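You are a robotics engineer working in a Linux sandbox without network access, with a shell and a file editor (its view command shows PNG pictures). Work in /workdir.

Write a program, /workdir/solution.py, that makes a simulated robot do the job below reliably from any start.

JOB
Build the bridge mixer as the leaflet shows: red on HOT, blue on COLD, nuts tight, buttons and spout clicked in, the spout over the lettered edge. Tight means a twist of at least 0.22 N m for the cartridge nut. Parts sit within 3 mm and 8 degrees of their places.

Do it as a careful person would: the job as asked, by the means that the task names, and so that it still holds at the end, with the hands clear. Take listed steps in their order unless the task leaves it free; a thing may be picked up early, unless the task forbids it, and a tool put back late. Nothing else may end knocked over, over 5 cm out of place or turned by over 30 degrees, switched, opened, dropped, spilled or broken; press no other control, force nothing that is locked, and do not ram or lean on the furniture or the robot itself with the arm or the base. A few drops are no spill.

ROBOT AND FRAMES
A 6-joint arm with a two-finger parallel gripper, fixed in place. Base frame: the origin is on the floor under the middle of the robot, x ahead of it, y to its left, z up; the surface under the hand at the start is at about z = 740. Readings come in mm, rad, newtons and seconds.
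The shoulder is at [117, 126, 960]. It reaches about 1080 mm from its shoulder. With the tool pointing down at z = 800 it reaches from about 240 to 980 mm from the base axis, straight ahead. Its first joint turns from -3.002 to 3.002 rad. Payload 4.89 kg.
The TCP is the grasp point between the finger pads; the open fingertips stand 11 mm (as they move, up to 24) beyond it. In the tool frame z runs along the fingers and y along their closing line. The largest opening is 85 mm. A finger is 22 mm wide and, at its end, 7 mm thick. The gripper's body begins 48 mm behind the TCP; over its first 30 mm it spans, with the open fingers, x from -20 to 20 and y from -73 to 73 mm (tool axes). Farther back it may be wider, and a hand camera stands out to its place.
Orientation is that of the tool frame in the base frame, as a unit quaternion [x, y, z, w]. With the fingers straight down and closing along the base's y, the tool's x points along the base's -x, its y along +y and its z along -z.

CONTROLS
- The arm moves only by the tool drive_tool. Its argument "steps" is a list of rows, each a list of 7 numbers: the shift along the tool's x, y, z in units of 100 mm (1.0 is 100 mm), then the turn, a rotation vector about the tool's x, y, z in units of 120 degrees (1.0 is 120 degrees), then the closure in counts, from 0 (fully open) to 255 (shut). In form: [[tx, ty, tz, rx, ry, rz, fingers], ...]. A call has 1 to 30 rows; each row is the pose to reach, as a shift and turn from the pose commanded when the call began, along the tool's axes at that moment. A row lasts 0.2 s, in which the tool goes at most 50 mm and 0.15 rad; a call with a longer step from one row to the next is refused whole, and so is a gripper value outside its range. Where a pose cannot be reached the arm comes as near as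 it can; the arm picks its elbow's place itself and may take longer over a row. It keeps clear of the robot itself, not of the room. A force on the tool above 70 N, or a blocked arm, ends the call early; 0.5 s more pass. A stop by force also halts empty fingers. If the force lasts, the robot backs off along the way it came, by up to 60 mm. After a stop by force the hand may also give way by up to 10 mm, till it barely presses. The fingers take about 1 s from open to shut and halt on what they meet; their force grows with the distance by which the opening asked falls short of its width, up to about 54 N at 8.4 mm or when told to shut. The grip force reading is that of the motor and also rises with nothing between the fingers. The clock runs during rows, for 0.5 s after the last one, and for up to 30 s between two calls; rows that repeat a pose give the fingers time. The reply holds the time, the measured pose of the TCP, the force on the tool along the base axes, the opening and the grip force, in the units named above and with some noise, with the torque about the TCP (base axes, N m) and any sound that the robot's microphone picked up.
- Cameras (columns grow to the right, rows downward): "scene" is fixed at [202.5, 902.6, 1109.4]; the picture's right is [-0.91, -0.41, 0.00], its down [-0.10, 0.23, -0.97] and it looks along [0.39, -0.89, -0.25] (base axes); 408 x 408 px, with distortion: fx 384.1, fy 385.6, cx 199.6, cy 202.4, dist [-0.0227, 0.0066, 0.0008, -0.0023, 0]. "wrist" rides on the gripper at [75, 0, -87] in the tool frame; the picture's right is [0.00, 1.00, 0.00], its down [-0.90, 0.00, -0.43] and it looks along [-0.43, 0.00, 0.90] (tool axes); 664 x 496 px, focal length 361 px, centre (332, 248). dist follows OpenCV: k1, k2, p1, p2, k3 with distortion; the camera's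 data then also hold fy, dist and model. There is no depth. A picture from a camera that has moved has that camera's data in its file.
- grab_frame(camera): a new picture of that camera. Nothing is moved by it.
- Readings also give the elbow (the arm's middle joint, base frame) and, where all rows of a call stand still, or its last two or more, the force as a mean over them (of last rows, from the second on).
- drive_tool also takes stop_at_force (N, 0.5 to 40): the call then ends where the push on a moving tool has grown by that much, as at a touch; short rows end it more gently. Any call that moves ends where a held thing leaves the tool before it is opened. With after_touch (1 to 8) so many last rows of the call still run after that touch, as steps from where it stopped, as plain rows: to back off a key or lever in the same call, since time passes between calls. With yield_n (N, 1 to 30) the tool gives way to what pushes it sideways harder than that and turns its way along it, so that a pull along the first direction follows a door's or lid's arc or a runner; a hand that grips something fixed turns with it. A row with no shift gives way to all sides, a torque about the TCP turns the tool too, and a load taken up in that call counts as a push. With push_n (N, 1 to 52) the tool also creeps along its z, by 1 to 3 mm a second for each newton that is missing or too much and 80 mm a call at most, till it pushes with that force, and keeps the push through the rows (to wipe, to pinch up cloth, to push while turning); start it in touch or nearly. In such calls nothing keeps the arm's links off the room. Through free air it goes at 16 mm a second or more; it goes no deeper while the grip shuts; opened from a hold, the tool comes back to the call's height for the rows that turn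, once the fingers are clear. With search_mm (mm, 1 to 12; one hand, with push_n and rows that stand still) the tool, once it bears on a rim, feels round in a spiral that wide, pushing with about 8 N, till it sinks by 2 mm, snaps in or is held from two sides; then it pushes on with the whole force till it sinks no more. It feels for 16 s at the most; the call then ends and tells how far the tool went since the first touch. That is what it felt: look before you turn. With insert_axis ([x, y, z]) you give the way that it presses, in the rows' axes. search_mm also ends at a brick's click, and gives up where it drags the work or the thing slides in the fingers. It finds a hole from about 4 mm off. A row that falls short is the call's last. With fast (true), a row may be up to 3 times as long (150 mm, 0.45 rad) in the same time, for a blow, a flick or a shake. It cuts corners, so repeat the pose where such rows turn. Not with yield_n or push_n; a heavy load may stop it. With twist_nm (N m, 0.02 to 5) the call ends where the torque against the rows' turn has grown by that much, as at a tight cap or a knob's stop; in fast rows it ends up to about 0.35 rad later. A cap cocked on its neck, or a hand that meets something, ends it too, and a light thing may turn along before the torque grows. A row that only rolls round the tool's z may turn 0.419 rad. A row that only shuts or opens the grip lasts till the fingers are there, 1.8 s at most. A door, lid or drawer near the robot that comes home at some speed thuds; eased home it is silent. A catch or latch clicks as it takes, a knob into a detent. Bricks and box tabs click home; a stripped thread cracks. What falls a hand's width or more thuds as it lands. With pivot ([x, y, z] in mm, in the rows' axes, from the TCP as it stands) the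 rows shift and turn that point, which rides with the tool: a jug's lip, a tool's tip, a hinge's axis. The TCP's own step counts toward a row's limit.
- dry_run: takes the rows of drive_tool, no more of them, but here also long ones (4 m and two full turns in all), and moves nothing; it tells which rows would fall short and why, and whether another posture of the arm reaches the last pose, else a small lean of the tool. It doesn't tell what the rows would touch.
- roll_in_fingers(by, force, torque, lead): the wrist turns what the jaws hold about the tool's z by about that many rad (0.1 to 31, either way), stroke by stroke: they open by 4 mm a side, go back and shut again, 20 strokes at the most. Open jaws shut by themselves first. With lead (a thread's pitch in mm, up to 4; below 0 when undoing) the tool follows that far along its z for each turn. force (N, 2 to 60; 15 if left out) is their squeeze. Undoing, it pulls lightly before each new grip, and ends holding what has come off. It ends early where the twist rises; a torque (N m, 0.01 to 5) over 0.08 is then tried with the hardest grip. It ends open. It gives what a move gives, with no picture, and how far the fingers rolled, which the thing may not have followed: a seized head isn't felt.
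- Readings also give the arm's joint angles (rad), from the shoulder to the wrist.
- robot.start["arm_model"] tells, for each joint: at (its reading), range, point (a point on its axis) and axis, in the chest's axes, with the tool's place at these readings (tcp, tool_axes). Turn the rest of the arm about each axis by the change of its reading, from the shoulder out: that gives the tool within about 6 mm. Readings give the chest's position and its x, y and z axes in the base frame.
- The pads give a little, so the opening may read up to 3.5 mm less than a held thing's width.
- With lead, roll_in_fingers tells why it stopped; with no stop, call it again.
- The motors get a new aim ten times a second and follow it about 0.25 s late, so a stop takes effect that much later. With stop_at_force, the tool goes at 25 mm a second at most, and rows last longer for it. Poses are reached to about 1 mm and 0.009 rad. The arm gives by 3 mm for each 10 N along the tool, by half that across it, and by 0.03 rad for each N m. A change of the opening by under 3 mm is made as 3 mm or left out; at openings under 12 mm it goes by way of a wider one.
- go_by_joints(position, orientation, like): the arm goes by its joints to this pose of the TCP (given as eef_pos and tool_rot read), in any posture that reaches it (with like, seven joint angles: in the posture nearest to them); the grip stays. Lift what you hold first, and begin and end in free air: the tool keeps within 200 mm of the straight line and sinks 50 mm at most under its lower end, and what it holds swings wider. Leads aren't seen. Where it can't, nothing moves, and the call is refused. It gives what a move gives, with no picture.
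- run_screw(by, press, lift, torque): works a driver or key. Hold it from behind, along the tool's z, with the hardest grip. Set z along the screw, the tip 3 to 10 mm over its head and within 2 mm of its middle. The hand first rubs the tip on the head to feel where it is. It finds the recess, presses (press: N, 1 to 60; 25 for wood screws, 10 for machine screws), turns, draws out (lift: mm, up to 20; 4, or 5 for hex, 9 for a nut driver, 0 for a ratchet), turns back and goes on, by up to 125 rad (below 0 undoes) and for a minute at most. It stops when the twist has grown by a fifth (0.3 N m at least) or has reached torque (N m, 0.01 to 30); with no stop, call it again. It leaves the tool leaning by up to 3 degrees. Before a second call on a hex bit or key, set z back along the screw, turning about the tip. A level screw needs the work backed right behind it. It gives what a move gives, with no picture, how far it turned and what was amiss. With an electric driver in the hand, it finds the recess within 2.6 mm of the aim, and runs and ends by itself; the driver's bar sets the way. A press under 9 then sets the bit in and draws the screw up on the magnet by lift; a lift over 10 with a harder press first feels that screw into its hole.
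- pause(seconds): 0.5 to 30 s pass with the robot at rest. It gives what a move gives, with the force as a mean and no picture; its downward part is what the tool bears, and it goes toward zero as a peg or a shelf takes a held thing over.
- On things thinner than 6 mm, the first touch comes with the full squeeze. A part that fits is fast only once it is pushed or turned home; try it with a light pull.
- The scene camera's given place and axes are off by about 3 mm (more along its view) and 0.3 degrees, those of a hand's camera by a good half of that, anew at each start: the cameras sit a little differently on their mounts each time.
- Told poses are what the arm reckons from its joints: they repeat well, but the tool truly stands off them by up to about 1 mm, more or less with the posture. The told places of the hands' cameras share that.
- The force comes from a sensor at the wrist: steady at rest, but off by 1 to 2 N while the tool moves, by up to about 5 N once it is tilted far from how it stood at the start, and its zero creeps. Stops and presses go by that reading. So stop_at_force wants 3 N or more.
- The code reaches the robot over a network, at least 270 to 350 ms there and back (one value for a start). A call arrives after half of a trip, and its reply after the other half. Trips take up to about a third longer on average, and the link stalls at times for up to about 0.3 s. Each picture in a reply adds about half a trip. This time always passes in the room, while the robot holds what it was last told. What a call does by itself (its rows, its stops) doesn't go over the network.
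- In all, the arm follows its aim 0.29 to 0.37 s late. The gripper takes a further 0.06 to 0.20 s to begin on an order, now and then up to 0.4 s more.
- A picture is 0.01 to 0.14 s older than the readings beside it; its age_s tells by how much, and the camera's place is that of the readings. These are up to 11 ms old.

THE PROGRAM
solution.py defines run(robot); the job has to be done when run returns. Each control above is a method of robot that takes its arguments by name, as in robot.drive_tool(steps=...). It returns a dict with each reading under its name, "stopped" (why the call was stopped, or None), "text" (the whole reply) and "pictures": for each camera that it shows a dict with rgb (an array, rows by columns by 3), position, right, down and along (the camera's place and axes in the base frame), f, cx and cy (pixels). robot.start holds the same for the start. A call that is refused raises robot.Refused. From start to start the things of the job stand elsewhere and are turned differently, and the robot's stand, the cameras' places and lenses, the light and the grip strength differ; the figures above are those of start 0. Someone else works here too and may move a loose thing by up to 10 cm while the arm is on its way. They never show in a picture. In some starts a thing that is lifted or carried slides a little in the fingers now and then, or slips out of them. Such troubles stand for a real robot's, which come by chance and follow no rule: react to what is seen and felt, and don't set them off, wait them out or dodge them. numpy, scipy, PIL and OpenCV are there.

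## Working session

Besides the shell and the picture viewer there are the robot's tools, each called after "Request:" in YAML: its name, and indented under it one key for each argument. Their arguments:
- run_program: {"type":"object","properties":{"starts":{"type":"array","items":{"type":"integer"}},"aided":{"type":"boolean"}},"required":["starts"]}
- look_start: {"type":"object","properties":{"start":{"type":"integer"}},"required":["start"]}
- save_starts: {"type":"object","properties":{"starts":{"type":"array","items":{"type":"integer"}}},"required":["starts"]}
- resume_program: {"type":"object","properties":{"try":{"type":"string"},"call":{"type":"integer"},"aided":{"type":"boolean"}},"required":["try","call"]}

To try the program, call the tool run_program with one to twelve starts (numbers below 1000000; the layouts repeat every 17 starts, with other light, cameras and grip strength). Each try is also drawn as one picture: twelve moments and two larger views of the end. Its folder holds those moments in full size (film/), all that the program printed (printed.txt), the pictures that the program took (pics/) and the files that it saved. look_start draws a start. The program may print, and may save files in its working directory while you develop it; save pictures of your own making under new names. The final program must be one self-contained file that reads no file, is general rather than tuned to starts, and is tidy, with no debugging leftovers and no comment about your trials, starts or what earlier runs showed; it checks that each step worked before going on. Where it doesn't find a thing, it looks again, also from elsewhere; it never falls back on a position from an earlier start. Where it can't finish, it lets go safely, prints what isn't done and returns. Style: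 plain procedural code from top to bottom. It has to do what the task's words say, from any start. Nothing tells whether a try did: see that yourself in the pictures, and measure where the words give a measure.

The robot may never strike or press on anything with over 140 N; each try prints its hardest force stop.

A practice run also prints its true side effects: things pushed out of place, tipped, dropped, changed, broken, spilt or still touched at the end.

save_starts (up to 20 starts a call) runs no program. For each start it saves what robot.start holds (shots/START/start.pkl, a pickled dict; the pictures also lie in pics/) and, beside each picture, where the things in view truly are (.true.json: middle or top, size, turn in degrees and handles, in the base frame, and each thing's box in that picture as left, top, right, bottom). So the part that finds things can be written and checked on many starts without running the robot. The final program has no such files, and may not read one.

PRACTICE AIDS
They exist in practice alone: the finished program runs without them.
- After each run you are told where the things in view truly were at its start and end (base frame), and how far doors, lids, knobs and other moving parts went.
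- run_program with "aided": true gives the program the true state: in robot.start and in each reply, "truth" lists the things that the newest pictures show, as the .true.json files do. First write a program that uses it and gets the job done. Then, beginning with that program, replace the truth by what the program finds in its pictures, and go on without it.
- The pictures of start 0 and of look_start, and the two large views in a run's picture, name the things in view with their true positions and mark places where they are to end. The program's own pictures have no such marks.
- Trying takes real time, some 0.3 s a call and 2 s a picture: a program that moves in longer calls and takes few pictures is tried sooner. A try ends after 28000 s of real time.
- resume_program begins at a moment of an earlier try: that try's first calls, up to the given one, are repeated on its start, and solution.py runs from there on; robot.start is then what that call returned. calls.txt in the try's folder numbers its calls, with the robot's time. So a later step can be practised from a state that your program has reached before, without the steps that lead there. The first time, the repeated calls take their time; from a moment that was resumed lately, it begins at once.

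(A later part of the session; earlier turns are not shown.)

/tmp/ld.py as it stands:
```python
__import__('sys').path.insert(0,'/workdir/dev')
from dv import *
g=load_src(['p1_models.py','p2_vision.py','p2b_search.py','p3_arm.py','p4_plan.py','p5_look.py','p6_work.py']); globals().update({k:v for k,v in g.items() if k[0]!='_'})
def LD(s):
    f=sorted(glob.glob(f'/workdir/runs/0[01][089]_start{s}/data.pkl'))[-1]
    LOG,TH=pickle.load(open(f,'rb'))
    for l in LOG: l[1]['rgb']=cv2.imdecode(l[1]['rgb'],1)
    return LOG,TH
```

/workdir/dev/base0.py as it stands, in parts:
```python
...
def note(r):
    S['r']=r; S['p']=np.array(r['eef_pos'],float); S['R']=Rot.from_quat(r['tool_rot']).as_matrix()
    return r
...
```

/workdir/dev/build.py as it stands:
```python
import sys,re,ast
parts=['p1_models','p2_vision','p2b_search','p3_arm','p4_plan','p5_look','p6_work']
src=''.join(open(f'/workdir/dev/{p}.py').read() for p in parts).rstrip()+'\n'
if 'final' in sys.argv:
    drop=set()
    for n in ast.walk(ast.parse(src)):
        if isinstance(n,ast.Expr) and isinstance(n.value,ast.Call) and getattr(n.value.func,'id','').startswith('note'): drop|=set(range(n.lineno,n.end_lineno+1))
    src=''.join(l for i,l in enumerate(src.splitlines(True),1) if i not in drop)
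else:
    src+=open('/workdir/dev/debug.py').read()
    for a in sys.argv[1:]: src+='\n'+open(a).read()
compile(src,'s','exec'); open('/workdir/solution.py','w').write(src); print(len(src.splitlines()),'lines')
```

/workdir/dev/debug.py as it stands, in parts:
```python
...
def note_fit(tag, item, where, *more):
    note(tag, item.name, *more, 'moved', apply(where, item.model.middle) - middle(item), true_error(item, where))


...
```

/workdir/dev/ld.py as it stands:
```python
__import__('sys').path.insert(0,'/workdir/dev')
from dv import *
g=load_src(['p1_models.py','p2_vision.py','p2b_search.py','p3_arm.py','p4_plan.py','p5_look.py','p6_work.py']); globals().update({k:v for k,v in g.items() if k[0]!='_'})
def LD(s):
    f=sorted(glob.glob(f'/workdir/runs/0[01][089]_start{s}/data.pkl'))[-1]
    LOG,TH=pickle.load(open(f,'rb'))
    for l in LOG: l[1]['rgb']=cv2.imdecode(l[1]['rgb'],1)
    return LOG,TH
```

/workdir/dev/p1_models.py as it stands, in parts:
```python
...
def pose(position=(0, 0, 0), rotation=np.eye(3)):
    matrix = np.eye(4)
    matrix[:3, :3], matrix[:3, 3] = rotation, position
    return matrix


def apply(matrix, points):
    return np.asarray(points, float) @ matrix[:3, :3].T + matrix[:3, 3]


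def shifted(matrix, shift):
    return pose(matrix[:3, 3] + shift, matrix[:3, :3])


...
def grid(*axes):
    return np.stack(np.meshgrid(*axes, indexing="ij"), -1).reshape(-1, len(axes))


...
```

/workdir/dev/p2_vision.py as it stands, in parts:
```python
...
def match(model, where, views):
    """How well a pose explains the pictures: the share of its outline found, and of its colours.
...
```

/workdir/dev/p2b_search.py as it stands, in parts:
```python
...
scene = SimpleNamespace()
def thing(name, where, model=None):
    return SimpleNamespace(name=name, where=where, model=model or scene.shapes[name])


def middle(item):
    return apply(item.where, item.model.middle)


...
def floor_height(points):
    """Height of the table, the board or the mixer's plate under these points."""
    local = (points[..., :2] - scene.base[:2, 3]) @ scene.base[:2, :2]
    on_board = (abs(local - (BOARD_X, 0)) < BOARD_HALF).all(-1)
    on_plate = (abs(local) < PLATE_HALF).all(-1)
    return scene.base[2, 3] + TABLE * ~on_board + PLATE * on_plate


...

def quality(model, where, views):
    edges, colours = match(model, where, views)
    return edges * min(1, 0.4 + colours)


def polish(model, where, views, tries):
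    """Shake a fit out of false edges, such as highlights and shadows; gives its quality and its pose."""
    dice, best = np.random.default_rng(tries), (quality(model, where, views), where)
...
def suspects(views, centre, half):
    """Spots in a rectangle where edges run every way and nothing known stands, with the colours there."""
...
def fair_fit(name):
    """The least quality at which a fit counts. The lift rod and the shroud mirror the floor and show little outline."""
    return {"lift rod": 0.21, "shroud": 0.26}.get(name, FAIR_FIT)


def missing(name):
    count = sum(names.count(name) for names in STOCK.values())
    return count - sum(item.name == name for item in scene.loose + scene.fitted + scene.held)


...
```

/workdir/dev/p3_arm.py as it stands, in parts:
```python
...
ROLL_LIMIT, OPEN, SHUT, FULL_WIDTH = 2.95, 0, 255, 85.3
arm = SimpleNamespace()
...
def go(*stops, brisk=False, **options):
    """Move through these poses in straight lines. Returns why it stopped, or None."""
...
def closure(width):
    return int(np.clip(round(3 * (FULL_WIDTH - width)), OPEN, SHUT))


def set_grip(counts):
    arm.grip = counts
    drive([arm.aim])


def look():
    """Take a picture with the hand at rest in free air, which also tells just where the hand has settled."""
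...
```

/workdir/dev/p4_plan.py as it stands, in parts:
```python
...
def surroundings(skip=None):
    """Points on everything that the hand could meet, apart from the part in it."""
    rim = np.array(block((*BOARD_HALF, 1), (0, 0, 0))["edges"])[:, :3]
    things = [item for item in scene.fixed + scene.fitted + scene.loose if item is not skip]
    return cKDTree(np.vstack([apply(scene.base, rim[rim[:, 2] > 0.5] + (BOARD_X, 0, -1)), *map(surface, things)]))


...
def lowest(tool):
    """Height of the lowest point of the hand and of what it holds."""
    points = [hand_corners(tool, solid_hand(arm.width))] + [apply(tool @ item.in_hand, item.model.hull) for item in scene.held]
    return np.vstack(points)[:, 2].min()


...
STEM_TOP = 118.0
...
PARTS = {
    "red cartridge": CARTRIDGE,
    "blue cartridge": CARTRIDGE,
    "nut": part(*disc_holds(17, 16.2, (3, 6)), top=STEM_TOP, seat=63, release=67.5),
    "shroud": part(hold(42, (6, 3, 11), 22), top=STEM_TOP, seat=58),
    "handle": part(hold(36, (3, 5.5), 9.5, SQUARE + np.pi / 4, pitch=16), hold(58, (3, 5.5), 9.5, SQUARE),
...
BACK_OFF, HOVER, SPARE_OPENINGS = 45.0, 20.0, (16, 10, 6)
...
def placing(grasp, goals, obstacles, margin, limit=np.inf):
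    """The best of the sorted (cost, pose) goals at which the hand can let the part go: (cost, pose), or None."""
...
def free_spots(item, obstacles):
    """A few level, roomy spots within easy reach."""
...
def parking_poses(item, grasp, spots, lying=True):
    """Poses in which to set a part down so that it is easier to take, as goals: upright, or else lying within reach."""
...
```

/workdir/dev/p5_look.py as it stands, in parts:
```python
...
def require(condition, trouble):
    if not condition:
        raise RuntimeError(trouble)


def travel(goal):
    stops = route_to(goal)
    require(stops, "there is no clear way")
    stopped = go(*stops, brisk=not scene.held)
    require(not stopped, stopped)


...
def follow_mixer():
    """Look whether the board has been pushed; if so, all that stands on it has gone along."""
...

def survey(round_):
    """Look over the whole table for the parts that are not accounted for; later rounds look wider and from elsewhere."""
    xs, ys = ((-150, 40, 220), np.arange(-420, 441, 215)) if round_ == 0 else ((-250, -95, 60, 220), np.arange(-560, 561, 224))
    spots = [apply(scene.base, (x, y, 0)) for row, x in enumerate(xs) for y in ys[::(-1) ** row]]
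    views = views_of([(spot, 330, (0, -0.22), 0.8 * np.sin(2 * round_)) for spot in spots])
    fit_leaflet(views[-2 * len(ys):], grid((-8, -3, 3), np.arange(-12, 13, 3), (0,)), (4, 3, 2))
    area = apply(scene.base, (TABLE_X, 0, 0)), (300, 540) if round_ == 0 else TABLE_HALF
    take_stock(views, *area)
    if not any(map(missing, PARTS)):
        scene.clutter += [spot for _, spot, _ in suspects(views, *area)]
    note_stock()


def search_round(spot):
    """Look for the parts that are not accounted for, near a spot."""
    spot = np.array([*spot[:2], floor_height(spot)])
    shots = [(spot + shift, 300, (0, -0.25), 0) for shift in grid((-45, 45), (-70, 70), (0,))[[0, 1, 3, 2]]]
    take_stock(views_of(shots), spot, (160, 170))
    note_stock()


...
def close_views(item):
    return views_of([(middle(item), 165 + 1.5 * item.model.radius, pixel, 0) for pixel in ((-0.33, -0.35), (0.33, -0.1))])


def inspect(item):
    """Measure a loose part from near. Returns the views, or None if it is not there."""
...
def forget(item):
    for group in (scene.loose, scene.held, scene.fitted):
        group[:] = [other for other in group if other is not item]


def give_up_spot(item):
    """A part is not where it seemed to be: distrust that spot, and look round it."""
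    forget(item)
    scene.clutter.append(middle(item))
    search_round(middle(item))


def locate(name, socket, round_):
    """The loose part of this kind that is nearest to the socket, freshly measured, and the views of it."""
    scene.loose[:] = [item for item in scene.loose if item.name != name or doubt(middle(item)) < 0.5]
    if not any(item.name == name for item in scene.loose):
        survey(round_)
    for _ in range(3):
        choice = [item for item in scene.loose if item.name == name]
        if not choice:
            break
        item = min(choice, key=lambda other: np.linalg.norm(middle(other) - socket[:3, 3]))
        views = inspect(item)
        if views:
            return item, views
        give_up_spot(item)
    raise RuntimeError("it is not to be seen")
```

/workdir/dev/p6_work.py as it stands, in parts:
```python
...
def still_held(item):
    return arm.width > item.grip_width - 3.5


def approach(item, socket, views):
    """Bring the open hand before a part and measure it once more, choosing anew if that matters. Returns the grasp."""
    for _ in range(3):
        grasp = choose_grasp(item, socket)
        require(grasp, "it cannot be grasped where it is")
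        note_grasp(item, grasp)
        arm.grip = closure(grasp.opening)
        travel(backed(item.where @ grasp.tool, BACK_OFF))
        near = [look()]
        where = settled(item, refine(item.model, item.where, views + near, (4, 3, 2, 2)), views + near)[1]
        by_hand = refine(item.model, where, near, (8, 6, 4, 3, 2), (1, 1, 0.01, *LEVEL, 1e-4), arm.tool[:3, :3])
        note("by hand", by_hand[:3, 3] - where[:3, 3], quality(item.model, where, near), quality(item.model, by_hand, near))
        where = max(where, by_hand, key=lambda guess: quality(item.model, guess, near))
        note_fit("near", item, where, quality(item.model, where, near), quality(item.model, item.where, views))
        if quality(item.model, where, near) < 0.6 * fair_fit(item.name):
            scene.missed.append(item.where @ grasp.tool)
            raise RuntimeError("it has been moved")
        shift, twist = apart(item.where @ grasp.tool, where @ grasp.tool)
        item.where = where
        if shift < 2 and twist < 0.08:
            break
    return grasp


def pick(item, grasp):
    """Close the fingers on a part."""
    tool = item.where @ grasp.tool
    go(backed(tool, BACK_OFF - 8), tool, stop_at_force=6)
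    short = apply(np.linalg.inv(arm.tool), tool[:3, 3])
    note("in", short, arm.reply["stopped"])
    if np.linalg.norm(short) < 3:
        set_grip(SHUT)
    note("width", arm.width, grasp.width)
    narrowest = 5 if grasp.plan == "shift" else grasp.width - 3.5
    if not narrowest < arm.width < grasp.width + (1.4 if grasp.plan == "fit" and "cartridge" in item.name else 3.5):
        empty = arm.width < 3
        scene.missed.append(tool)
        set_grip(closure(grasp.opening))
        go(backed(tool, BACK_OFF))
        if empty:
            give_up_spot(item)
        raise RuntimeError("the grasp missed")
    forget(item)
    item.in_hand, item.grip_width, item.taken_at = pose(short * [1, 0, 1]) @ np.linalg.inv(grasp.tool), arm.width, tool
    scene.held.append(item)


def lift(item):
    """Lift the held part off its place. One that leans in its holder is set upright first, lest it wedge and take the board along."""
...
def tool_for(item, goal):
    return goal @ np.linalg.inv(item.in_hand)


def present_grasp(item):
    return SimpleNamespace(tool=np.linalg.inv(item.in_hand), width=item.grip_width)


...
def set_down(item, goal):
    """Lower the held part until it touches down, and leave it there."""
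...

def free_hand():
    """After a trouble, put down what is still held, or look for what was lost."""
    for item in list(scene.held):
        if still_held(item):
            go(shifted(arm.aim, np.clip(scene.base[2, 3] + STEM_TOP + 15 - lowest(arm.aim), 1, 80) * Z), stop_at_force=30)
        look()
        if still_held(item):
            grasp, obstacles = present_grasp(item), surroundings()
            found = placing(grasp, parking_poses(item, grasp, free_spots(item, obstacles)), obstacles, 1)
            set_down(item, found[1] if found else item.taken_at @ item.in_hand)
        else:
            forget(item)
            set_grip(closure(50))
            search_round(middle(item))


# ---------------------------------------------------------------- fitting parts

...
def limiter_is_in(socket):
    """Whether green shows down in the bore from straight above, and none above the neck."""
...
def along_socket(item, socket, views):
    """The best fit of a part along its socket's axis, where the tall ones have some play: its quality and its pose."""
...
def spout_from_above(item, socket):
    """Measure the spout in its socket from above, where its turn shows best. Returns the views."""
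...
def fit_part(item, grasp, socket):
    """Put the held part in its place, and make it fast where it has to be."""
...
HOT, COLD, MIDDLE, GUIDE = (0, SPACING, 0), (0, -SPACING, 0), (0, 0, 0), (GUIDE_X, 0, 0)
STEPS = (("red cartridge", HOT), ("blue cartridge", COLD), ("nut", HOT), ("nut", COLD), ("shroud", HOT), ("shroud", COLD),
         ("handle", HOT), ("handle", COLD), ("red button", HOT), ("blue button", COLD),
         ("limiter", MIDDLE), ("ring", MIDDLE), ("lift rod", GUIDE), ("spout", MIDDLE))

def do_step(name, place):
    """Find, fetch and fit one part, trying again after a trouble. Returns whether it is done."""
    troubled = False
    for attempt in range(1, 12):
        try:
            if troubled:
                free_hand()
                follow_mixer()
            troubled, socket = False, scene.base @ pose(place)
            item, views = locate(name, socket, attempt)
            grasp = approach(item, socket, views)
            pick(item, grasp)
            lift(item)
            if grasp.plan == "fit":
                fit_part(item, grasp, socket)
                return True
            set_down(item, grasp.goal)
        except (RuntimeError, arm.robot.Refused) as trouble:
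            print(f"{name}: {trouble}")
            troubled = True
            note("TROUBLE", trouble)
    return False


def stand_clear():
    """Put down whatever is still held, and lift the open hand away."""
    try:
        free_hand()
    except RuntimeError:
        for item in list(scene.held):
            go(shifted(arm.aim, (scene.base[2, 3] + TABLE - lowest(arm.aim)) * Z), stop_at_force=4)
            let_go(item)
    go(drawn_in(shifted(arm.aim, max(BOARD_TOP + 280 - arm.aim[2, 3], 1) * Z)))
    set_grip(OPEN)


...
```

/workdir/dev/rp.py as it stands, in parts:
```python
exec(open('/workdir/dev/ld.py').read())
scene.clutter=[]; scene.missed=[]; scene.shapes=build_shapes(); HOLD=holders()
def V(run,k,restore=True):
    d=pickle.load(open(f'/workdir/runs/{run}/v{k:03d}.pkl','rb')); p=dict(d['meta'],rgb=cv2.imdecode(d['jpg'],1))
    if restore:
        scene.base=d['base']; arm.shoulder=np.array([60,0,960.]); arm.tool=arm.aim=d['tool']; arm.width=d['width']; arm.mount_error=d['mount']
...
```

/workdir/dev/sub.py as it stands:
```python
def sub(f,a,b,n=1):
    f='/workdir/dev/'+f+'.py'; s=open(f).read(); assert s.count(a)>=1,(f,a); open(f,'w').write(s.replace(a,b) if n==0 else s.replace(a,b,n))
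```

```bash
cd /workdir && export OMP_NUM_THREADS=1 OPENBLAS_NUM_THREADS=1; cat > /tmp/e6.py <<'E'
exec(open('/workdir/dev/sub.py').read())
sub('p2b_search','''def quality(model, where, views):
    edges, colours = match(model, where, views)
    return edges * min(1, 0.4 + colours)
''','''def quality(model, where, views):
    """How well a pose explains the pictures; wrong colours count against it, and so does sinking into the floor."""
    edges, colours = match(model, where, views)
    hull = apply(where, model.hull[::3])
    sunk = (floor_height(hull[:, None] + grid((-3, 3), (-3, 3), (0,))).min(1) - hull[:, 2]).max()
    return edges * min(1, 0.4 + colours) / (1 + max(0, sunk - 4) / 8)
''')
sub('p5_look','''        scene.clutter += [spot for _, spot, _ in suspects(views, *area)]
''','''        scene.clutter += [spot for _, spot, _ in suspects(views, *area) if not loose_near(spot, 15)]
''')
sub('p5_look','''def survey(round_):''','''def loose_near(spot, distance):
    return [item for item in scene.loose if np.linalg.norm(middle(item) - spot) < item.model.radius + distance]


def survey(round_):''')
sub('p5_look','''def locate(name, socket, round_):''','''def check_neighbours(item):
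    """Look whether the loose parts that seem to hem this one in are really there."""
    for other in loose_near(middle(item), 90):
        if other is not item and not inspect(other):
            give_up_spot(other)


def locate(name, socket, round_):''')
sub('p6_work','''        require(grasp, "it cannot be grasped where it is")
''','''        if not grasp:
            check_neighbours(item)
            raise RuntimeError("it cannot be grasped where it is")
''')
E
python3 /tmp/e6.py; (timeout 560 python3 dev/svy.py 023_start60 023_start56 023_start57 023_start58 023_start59 023_start61 023_start62 > /tmp/r1.txt 2>&1 & timeout 560 python3 dev/svy.py 023_start63 023_start64 023_start65 023_start66 022_start50 022_start51 022_start52 > /tmp/r2.txt 2>&1; wait); cat /tmp/r1.txt /tmp/r2.txt
```

```text
    FALSE ring merit 0.57 fit 0.28 [692. 366. 770.] err 162 tilt 17 gap 4.2
    FALSE shroud merit 0.49 fit 0.25 [847. 401. 760.] err 159 tilt 153 gap -1.0
    FALSE ring merit 0.39 fit 0.30 [ 653. -211.  775.] err 648 tilt 102 gap 3.5
023_start60 missing [] bad [] doubted [] 90s
    FALSE red button merit 0.60 fit 0.36 [ 620. -234.  755.] err 457 tilt 81 gap 4.3
    FALSE ring merit 0.57 fit 0.26 [779. 435. 764.] err 88 tilt 82 gap 5.9
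    FALSE ring merit 0.57 fit 0.29 [674. 351. 765.] err 186 tilt 34 gap -2.9
    FALSE shroud merit 0.54 fit 0.22 [776. 442. 764.] err 138 tilt 90 gap 3.4
    FALSE shroud merit 0.51 fit 0.29 [849. 387. 773.] err 180 tilt 26 gap -2.9
    FALSE ring merit 0.47 fit 0.33 [ 651. -239.  768.] err 662 tilt 103 gap -1.5
    FALSE shroud merit 0.39 fit 0.26 [ 660. -237.  779.] err 196 tilt 76 gap 4.2
023_start56 missing [] bad [] doubted [] 71s
    FALSE nut merit 0.52 fit 0.29 [879. 295. 758.] err 351 tilt 110 gap -0.5
    FALSE ring merit 0.53 fit 0.26 [543. 390. 760.] err 268 tilt 33 gap 0.4
    FALSE ring merit 0.53 fit 0.26 [695. 368. 764.] err 135 tilt 84 gap -5.4
    FALSE shroud merit 0.52 fit 0.25 [ 714. -291.  771.] err 149 tilt 85 gap -2.6
    FALSE shroud merit 0.41 fit 0.23 [777. 272. 775.] err 259 tilt 33 gap -2.2
    FALSE handle merit 0.38 fit 0.29 [645.  60. 794.] err 292 tilt 53 gap -3.6
    FALSE handle merit 0.37 fit 0.26 [883. 390. 759.] err 203 tilt 49 gap -2.3
023_start57 missing [] bad [] doubted [] 89s
    FALSE red button merit 0.35 fit 0.27 [ 604. -209.  763.] err 445 tilt 160 gap 15.6
    FALSE ring merit 0.55 fit 0.28 [723. 441. 765.] err 217 tilt 17 gap 9.2
    FALSE ring merit 0.41 fit 0.30 [825. 444. 753.] err 141 tilt 53 gap -6.0
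    FALSE handle merit 0.38 fit 0.31 [919. 448. 768.] err 158 tilt 51 gap 3.3
    FALSE shroud merit 0.32 fit 0.24 [906. 447. 762.] err 185 tilt 137 gap 1.8
023_start58 missing [] bad [] doubted [] 95s
    FALSE nut merit 0.53 fit 0.26 [850. 477. 762.] err 370 tilt 88 gap 5.1
    FALSE shroud merit 0.42 fit 0.24 [828. 386. 775.] err 240 tilt 21 gap -0.7
    FALSE ring merit 0.41 fit 0.30 [ 606. -240.  766.] err 667 tilt 101 gap -5.3
    FALSE ring merit 0.38 fit 0.28 [708. 122. 791.] err 295 tilt 91 gap -0.7
    FALSE ring merit 0.37 fit 0.27 [698.  90. 793.] err 328 tilt 86 gap 0.9
    FALSE shroud merit 0.36 fit 0.25 [ 612. -237.  772.] err 367 tilt 75 gap -4.4
    FALSE shroud merit 0.30 fit 0.22 [716. 209. 796.] err 172 tilt 85 gap 1.3
023_start59 missing [] bad [] doubted [] 76s
    FALSE ring merit 0.51 fit 0.26 [574. 364. 764.] err 224 tilt 35 gap -3.9
    FALSE ring merit 0.44 fit 0.33 [ 549. -239.  773.] err 712 tilt 102 gap 4.0
    FALSE shroud merit 0.42 fit 0.30 [ 560. -236.  775.] err 291 tilt 76 gap 0.4
    FALSE ring merit 0.41 fit 0.33 [710. 435. 757.] err 76 tilt 69 gap -9.4
    FALSE ring merit 0.37 fit 0.28 [628. 443. 753.] err 158 tilt 76 gap -5.3
    FALSE ring merit 0.34 fit 0.26 [614. -24. 787.] err 489 tilt 84 gap -4.8
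    FALSE shroud merit 0.32 fit 0.24 [627. -37. 797.] err 144 tilt 81 gap 1.0
023_start61 missing [] bad [] doubted [] 77s
    FALSE nut merit 0.56 fit 0.36 [1010.  439.  758.] err 403 tilt 137 gap 1.7
    FALSE ring merit 0.41 fit 0.30 [649. -99. 769.] err 503 tilt 98 gap -0.1
    FALSE ring merit 0.40 fit 0.28 [ 654. -187.  765.] err 583 tilt 108 gap -5.8
    FALSE shroud merit 0.40 fit 0.23 [841. 373. 772.] err 224 tilt 19 gap -2.4
    FALSE shroud merit 0.37 fit 0.27 [659. -86. 772.] err 308 tilt 75 gap -2.6
    FALSE ring merit 0.37 fit 0.30 [651. -55. 765.] err 462 tilt 100 gap -4.5
    FALSE shroud merit 0.37 fit 0.29 [658. -52. 772.] err 296 tilt 78 gap -1.9
023_start63 missing [] bad [] doubted [] 81s
    FALSE nut merit 0.58 fit 0.36 [881. 398. 756.] err 351 tilt 115 gap -2.1
    FALSE shroud merit 0.41 fit 0.24 [815. 275. 774.] err 210 tilt 22 gap -1.7
    FALSE ring merit 0.36 fit 0.26 [875. 395. 754.] err 131 tilt 92 gap -3.4
    FALSE ring merit 0.34 fit 0.26 [875. 395. 755.] err 131 tilt 93 gap -3.4
023_start64 missing [] bad [] doubted [] 71s
    FALSE red button merit 0.35 fit 0.27 [ 520. -103.  764.] err 288 tilt 15 gap 15.4
    FALSE ring merit 0.39 fit 0.31 [693. 394. 755.] err 136 tilt 96 gap -3.6
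023_start65 missing [] bad [] doubted [] 94s
    FALSE ring merit 0.57 fit 0.27 [607. 380. 767.] err 192 tilt 39 gap -2.6
    FALSE shroud merit 0.54 fit 0.29 [790. 446. 757.] err 196 tilt 8 gap -11.1
    FALSE shroud merit 0.51 fit 0.22 [ 886. -236.  773.] err 212 tilt 135 gap 0.7
    FALSE ring merit 0.44 fit 0.32 [ 602. -193.  767.] err 663 tilt 102 gap -2.5
    FALSE shroud merit 0.37 fit 0.25 [ 607. -198.  781.] err 298 tilt 76 gap 6.1
023_start66 missing [] bad [] doubted [] 65s
    FALSE red button merit 0.42 fit 0.31 [658. -92. 775.] err 283 tilt 159 gap 15.6
    FALSE blue button merit 0.38 fit 0.26 [859. 229. 769.] err 179 tilt 37 gap 6.1
    FALSE ring merit 0.59 fit 0.30 [ 848. -315.  764.] err 719 tilt 82 gap -4.4
    FALSE ring merit 0.57 fit 0.26 [787. 384. 763.] err 96 tilt 94 gap -6.3
    FALSE ring merit 0.57 fit 0.30 [688. 370. 771.] err 196 tilt 39 gap 1.5
    FALSE shroud merit 0.52 fit 0.23 [ 833. -322.  765.] err 219 tilt 70 gap -0.2
    FALSE ring merit 0.50 fit 0.27 [ 869. -107.  772.] err 511 tilt 38 gap 3.0
    FALSE shroud merit 0.46 fit 0.25 [876. 403. 755.] err 193 tilt 151 gap -4.1
    FALSE ring merit 0.45 fit 0.37 [ 653. -125.  773.] err 576 tilt 103 gap 1.9
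    FALSE ring merit 0.44 fit 0.36 [ 652. -106.  775.] err 558 tilt 77 gap 4.7
    FALSE ring merit 0.40 fit 0.32 [998. 335. 754.] err 137 tilt 58 gap -4.9
    FALSE shroud merit 0.37 fit 0.28 [626. 177. 760.] err 201 tilt 33 gap -5.3
    FALSE shroud merit 0.36 fit 0.28 [655. -81. 778.] err 219 tilt 77 gap 3.0
    FALSE ring merit 0.36 fit 0.27 [747.  38. 793.] err 392 tilt 87 gap 1.2
    FALSE shroud merit 0.34 fit 0.26 [ 655. -102.  789.] err 218 tilt 80 gap 15.1
    FALSE handle merit 0.34 fit 0.26 [652. -94. 767.] err 297 tilt 20 gap 1.7
    FALSE shroud merit 0.32 fit 0.23 [991. 328. 757.] err 306 tilt 130 gap -4.1
022_start50 missing [] bad [] doubted [] 84s
    FALSE red button merit 0.67 fit 0.42 [ 466. -359.  756.] err 413 tilt 89 gap 5.3
    FALSE spout merit 0.58 fit 0.31 [464. 225. 819.] err 356 tilt 15 gap 7.8
    FALSE ring merit 0.60 fit 0.31 [570. 371. 754.] err 252 tilt 33 gap -2.5
    FALSE ring merit 0.51 fit 0.26 [ 741. -142.  768.] err 379 tilt 34 gap -0.3
    FALSE shroud merit 0.48 fit 0.28 [775. 238. 777.] err 244 tilt 27 gap 0.3
    FALSE ring merit 0.44 fit 0.33 [753. 348. 758.] err 117 tilt 98 gap -1.2
    FALSE ring merit 0.35 fit 0.27 [605. -13. 799.] err 307 tilt 11 gap 13.5
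    FALSE shroud merit 0.31 fit 0.22 [806. 345. 771.] err 238 tilt 52 gap 4.3
022_start51 missing [] bad [] doubted [] 71s
    FALSE red button merit 0.38 fit 0.28 [ 622. -314.  761.] err 319 tilt 17 gap 2.9
    FALSE blue button merit 0.34 fit 0.26 [755. 159. 767.] err 72 tilt 19 gap 5.3
    FALSE ring merit 0.53 fit 0.27 [640. 419. 754.] err 213 tilt 30 gap -2.2
    FALSE shroud merit 0.44 fit 0.24 [840. 398. 763.] err 204 tilt 28 gap -4.5
    FALSE ring merit 0.37 fit 0.28 [ 616. -309.  756.] err 742 tilt 64 gap -4.0
    FALSE handle merit 0.34 fit 0.26 [644.  -7. 796.] err 351 tilt 54 gap -2.2
    FALSE shroud merit 0.32 fit 0.22 [ 610. -312.  771.] err 382 tilt 64 gap -3.8
    FALSE shroud merit 0.31 fit 0.23 [628. -85. 795.] err 232 tilt 79 gap -3.3
022_start52 missing [] bad [] doubted [] 51s
```

```bash
cd /workdir && export OMP_NUM_THREADS=1 OPENBLAS_NUM_THREADS=1; python3 - <<'E'
import re,glob,numpy as np
for f in sorted(glob.glob('/workdir/runs/0[12][0-9]_*/log.txt')):
    L=open(f).read().split('\n'); base=None; pick=None; t0=0
    for i,l in enumerate(L):
        m=re.search(r' base \((.*?)\)',l)
        if m: base=np.array(m.group(1).split(),float)
        m=re.search(r'inspect ([a-z ]+) ',l)
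        if m: name=m.group(1)
        m=re.search(r' grasp (\S+) .*\((.*?)\)',l)
        if m: pick=np.array(m.group(2).split(),float); plan=m.group(1)
        if ' width ' in l: t0=int(l.split()[0])
        if base is None: continue
        m=re.search(r'STOP .*held thing left.*\((.*?)\)',l)
        if m:
            p=np.array(m.group(1).split(),float); print(f[14:25],name,plan,'t+%d'%(int(l.split()[0])-t0),'from pick %d'%np.linalg.norm((p-pick)[:2]),'rel base',(p-base).round())
        elif 'TROUBLE it slipped' in l or 'slid too far' in l: print(f[14:25],name,plan,'t+%d'%(int(l.split()[0])-t0),l[10:40],'|',L[i-1][9:60])
E
```

```text
011_start1/ handle direct t+5 from pick 124 rel base [  79. -245.  139.]
011_start1/ ring direct t+4 from pick 66 rel base [146. 311. 145.]
012_start9/ limiter direct t+5 from pick 174 rel base [  66. -122.  178.]
012_start9/ limiter direct t+5 from pick 189 rel base [ 16. -21. 148.]
013_start7/ nut PARK t+7 from pick 34 rel base [-245.  197.  119.]
015_start10 spout direct t+43 from pick 319 rel base [ 25.   0. 138.]
015_start12 shroud direct t+5 from pick 267 rel base [-48.  65. 152.]
016_start18 spout direct t+34 from pick 305 rel base [  4.   0. 106.]
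016_start18 spout direct t+36 from pick 294 rel base [ 24.   0. 144.]
016_start21 spout direct t+40 from pick 391 rel base [ 25.   0. 144.]
016_start22 nut direct t+5 from pick 218 rel base [  -5. -136.  158.]
016_start22 spout direct t+4 from pick 42 rel base [159. 289. 228.]
016_start26 spout direct t+46 from pick 415 rel base [ 23.   1. 143.]
016_start28 limiter direct t+5 from pick 148 rel base [   5. -228.  122.]
016_start28 spout PARK-lay t+4 from pick 79 rel base [179. 272. 120.]
016_start28 spout direct t+44 from pick 374 rel base [  5.   0. 106.]
016_start29 nut direct t+5 from pick 133 rel base [  -5. -104.  158.]
016_start29 spout PARK-lay t+8 from pick 349 rel base [-127.  226.  128.]
016_start29 spout direct t+4 from pick 42 rel base [-122.  298.   64.]
016_start33 shroud direct t+5 from pick 90 rel base [-91. 244. 117.]
016_start33 handle PARK-stand t+8 from pick 260 rel base [-224.  239.  112.]
020_start36 spout direct t+2 ROUBLE it slipped out | lifted (-0.9 0.1 -1.5) 0.00 stopped in row 1: the h
020_start36 spout direct t+4 from pick 46 rel base [132. 351. 183.]
020_start39 nut direct t+5 from pick 121 rel base [-45.  89. 153.]
020_start39 nut PARK-lay t+6 from pick 28 rel base [-186.  136.  119.]
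020_start39 handle direct t+5 from pick 66 rel base [ 12. 296. 128.]
020_start39 spout direct t+10 TROUBLE it slid too far in the |  base shift (-0.4 0.2 0.0) 0.69
020_start39 spout direct t+3 TROUBLE it slipped out |  lifted (-0.9 -1.0 1.1) 0.00 stopped in row 1: the 
020_start41 red button direct t+5 from pick 24 rel base [157.   7. 120.]
020_start41 limiter direct t+7 from pick 239 rel base [  0.  -0. 128.]
020_start41 lift rod PARK-shift t+2 TROUBLE it slipped out |  lifted (1.3 1.3 -1.2) 0.00 stopped in row 1: the h
020_start44 blue cartridge direct t+4 from pick 37 rel base [ 94.  89. 160.]
020_start44 nut direct t+5 from pick 149 rel base [ -28. -204.  148.]
022_start47 red cartridge direct t+6 from pick 277 rel base [-48. -31. 166.]
022_start47 nut direct t+1 ROUBLE it slipped out | lifted (-0.2 0.0 0.2) 0.00 stopped in row 1: the he
022_start47 handle direct t+2 ROUBLE it slipped out | lifted (0.2 0.2 -0.4) 0.00 stopped in row 1: the he
022_start53 shroud direct t+4 from pick 52 rel base [-97. 310. 121.]
022_start53 shroud direct t+4 from pick 5 rel base [-90. 352. 121.]
022_start54 shroud direct t+7 from pick 466 rel base [ -2. -78. 165.]
023_start57 limiter direct t+6 from pick 239 rel base [ 35. -64. 179.]
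023_start62 handle PARK-stand t+2 ROUBLE it slipped out | lifted (-1.1 -0.5 -0.5) 0.00 stopped in row 1: the 
023_start62 handle PARK-stand t+5 from pick 110 rel base [-103. -327.  126.]
023_start64 limiter direct t+5 from pick 155 rel base [ -20. -141.  121.]
023_start64 spout PARK-lay t+6 from pick 237 rel base [-13. 343. 130.]
```

```bash
cd /workdir && export OMP_NUM_THREADS=1 OPENBLAS_NUM_THREADS=1; cat > /tmp/t7.py <<'E'
exec(open('/workdir/dev/rp.py').read())
import re,glob,collections
R=collections.defaultdict(list)
for f in sorted(glob.glob('/workdir/runs/023_*/log.txt')):
    run=f.split('/')[-2]; n=0
    for l in open(f):
        m=re.match(r'\s*\d+ p(\d+) ===== done',l)
        if not m: continue
        name,place=STEPS[n]; n+=1
        v=V(run,int(m.group(1)))
        nxt=[s for s in STEPS[n:] if s[1]==place][:1]+[('lift rod',GUIDE)]*(name=='ring')+[('blue cartridge',COLD)]*(name=='red cartridge')
        for nm,pl in nxt:
            socket=scene.base@pose(pl); it=thing(nm,socket@pose(PARTS[nm].seat*Z))
            R[nm].append(along_socket(it,socket,[v])[0])
for k,x in R.items(): print(k,np.sort(x).round(2)[-6:])
E
python3 /tmp/t7.py
```

```text
nut [0.16 0.16 0.17 0.17 0.18 0.24]
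blue cartridge [0.24 0.25 0.27 0.29 0.29 0.45]
shroud [0.2  0.2  0.2  0.21 0.22 0.22]
handle [0.11 0.11 0.12 0.12 0.12 0.14]
red button [0.08 0.08 0.09 0.09 0.1  0.12]
blue button [0.09 0.09 0.1  0.1  0.11 0.13]
ring [0.3  0.31 0.31 0.32 0.32 0.34]
spout [0.15 0.15 0.16 0.16 0.17 0.2 ]
lift rod [0.06 0.07 0.07 0.1  0.12 0.13]
```

```bash
cd /workdir && export OMP_NUM_THREADS=1 OPENBLAS_NUM_THREADS=1; grep -h " sits " runs/023*/log.txt | sed -E 's/.* sits ([a-z ]+) ([0-9.]+) .*/\1:\2/' | sort | awk -F: '{if(n[$1]++<3) a[$1]=a[$1]" "$2} END{for(k in a) print k, a[k]}'; cat > /tmp/e7.py <<'E'
exec(open('/workdir/dev/sub.py').read())
s=open('/workdir/dev/p6_work.py').read()
a=s.index('def free_hand():'); b=s.index('# ---------------------------------------------------------------- fitting parts')
s=s[:a]+s[b:]
a=s.index('def do_step(name, place):'); b=s.index('def stand_clear():')
s=s[:a]+'''def look_for_lost(item):
    """Look for a part that has slipped out; near its socket it may have dropped right onto that."""
    spot = middle(item)
    forget(item)
    set_grip(closure(50))
    if np.linalg.norm((spot - item.socket[:3, 3])[:2]) < 60:
        item.where = item.socket @ pose(PARTS[item.name].seat * Z)
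        if item.name != "limiter":
            views = spout_from_above(item, item.socket) if item.name == "spout" else []
            fit, item.where = along_socket(item, item.socket, views + close_views(item))
            note_fit("in socket", item, item.where, fit)
            if fit > 1.3 * fair_fit(item.name):
                scene.loose.append(item)
        elif limiter_is_in(item.socket):
            scene.fitted.append(item)
    if missing(item.name):
        search_round(spot)


def free_hand():
    """After a trouble, put down what is still held, or look for what was lost."""
    for item in list(scene.held):
        if still_held(item):
            go(shifted(arm.aim, np.clip(scene.base[2, 3] + STEM_TOP + 15 - lowest(arm.aim), 1, 80) * Z), stop_at_force=30)
        look()
        if still_held(item):
            grasp, obstacles = present_grasp(item), surroundings()
            found = placing(grasp, parking_poses(item, grasp, free_spots(item, obstacles)), obstacles, 1)
            set_down(item, found[1] if found else item.taken_at @ item.in_hand)
        else:
            look_for_lost(item)


def fetch(name, socket, attempt):
    """Take a part and fit it, or else set it down so that it can be taken for fitting."""
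    item, views = locate(name, socket, attempt)
    item.socket = socket
    grasp = approach(item, socket, views)
    pick(item, grasp)
    lift(item)
    if grasp.plan == "fit":
        fit_part(item, grasp, socket)
    else:
        set_down(item, grasp.goal)


def do_step(name, place):
    """Get one part into its place, trying again after a trouble. Returns whether it is done."""
    troubled, before = False, len(scene.fitted)
    for attempt in range(1, 14):
        try:
            if troubled:
                free_hand()
                follow_mixer()
            troubled = False
            if len(scene.fitted) == before:
                fetch(name, scene.base @ pose(place), attempt)
        except (RuntimeError, arm.robot.Refused) as trouble:
            print(f"{name}: {trouble}")
            troubled = True
            note("TROUBLE", trouble)
        if len(scene.fitted) > before:
            return True
    return False


'''+s[b:]
open('/workdir/dev/p6_work.py','w').write(s)
sub('p6_work','''        if empty:
            give_up_spot(item)
''','''        if empty:
            give_up_spot(item)
        else:
            scene.clutter.append(middle(item))
''')
E
python3 /tmp/e7.py; cat > /tmp/stress.py <<'E'
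_line_up, _seen = line_up, set()
def line_up(item, goal):
    step = len(scene.fitted)
    dice = np.random.default_rng([step, int(abs(scene.base[0, 3]) * 1000)])
    if step not in _seen and dice.random() < 0.3:
        _seen.add(step)
        kind = PARTS[item.name]
        off = np.r_[dice.normal(size=2) * dice.choice([1, 15]), 0]
        travel(tool_for(item, shifted(goal, (kind.top + HOVER + 5 - kind.release) * Z + off)))
        note('FORCED DROP', item.name, off)
        print('forced drop', item.name)
        set_grip(closure(item.grip_width + 12)); set_grip(SHUT)
    return _line_up(item, goal)
E
python3 dev/build.py /tmp/stress.py
```

```text
shroud  0.39 0.42 0.44
nut  0.57 0.61 0.65
red button  0.41 0.45 0.49
ring  0.52 0.54 0.56
blue cartridge  0.39 0.40 0.41
spout  0.37 0.39 0.42
lift rod  0.35 0.37 0.41
blue button  0.42 0.45 0.50
red cartridge  0.38 0.41 0.43
handle  0.43 0.46 0.46
1962 lines
```

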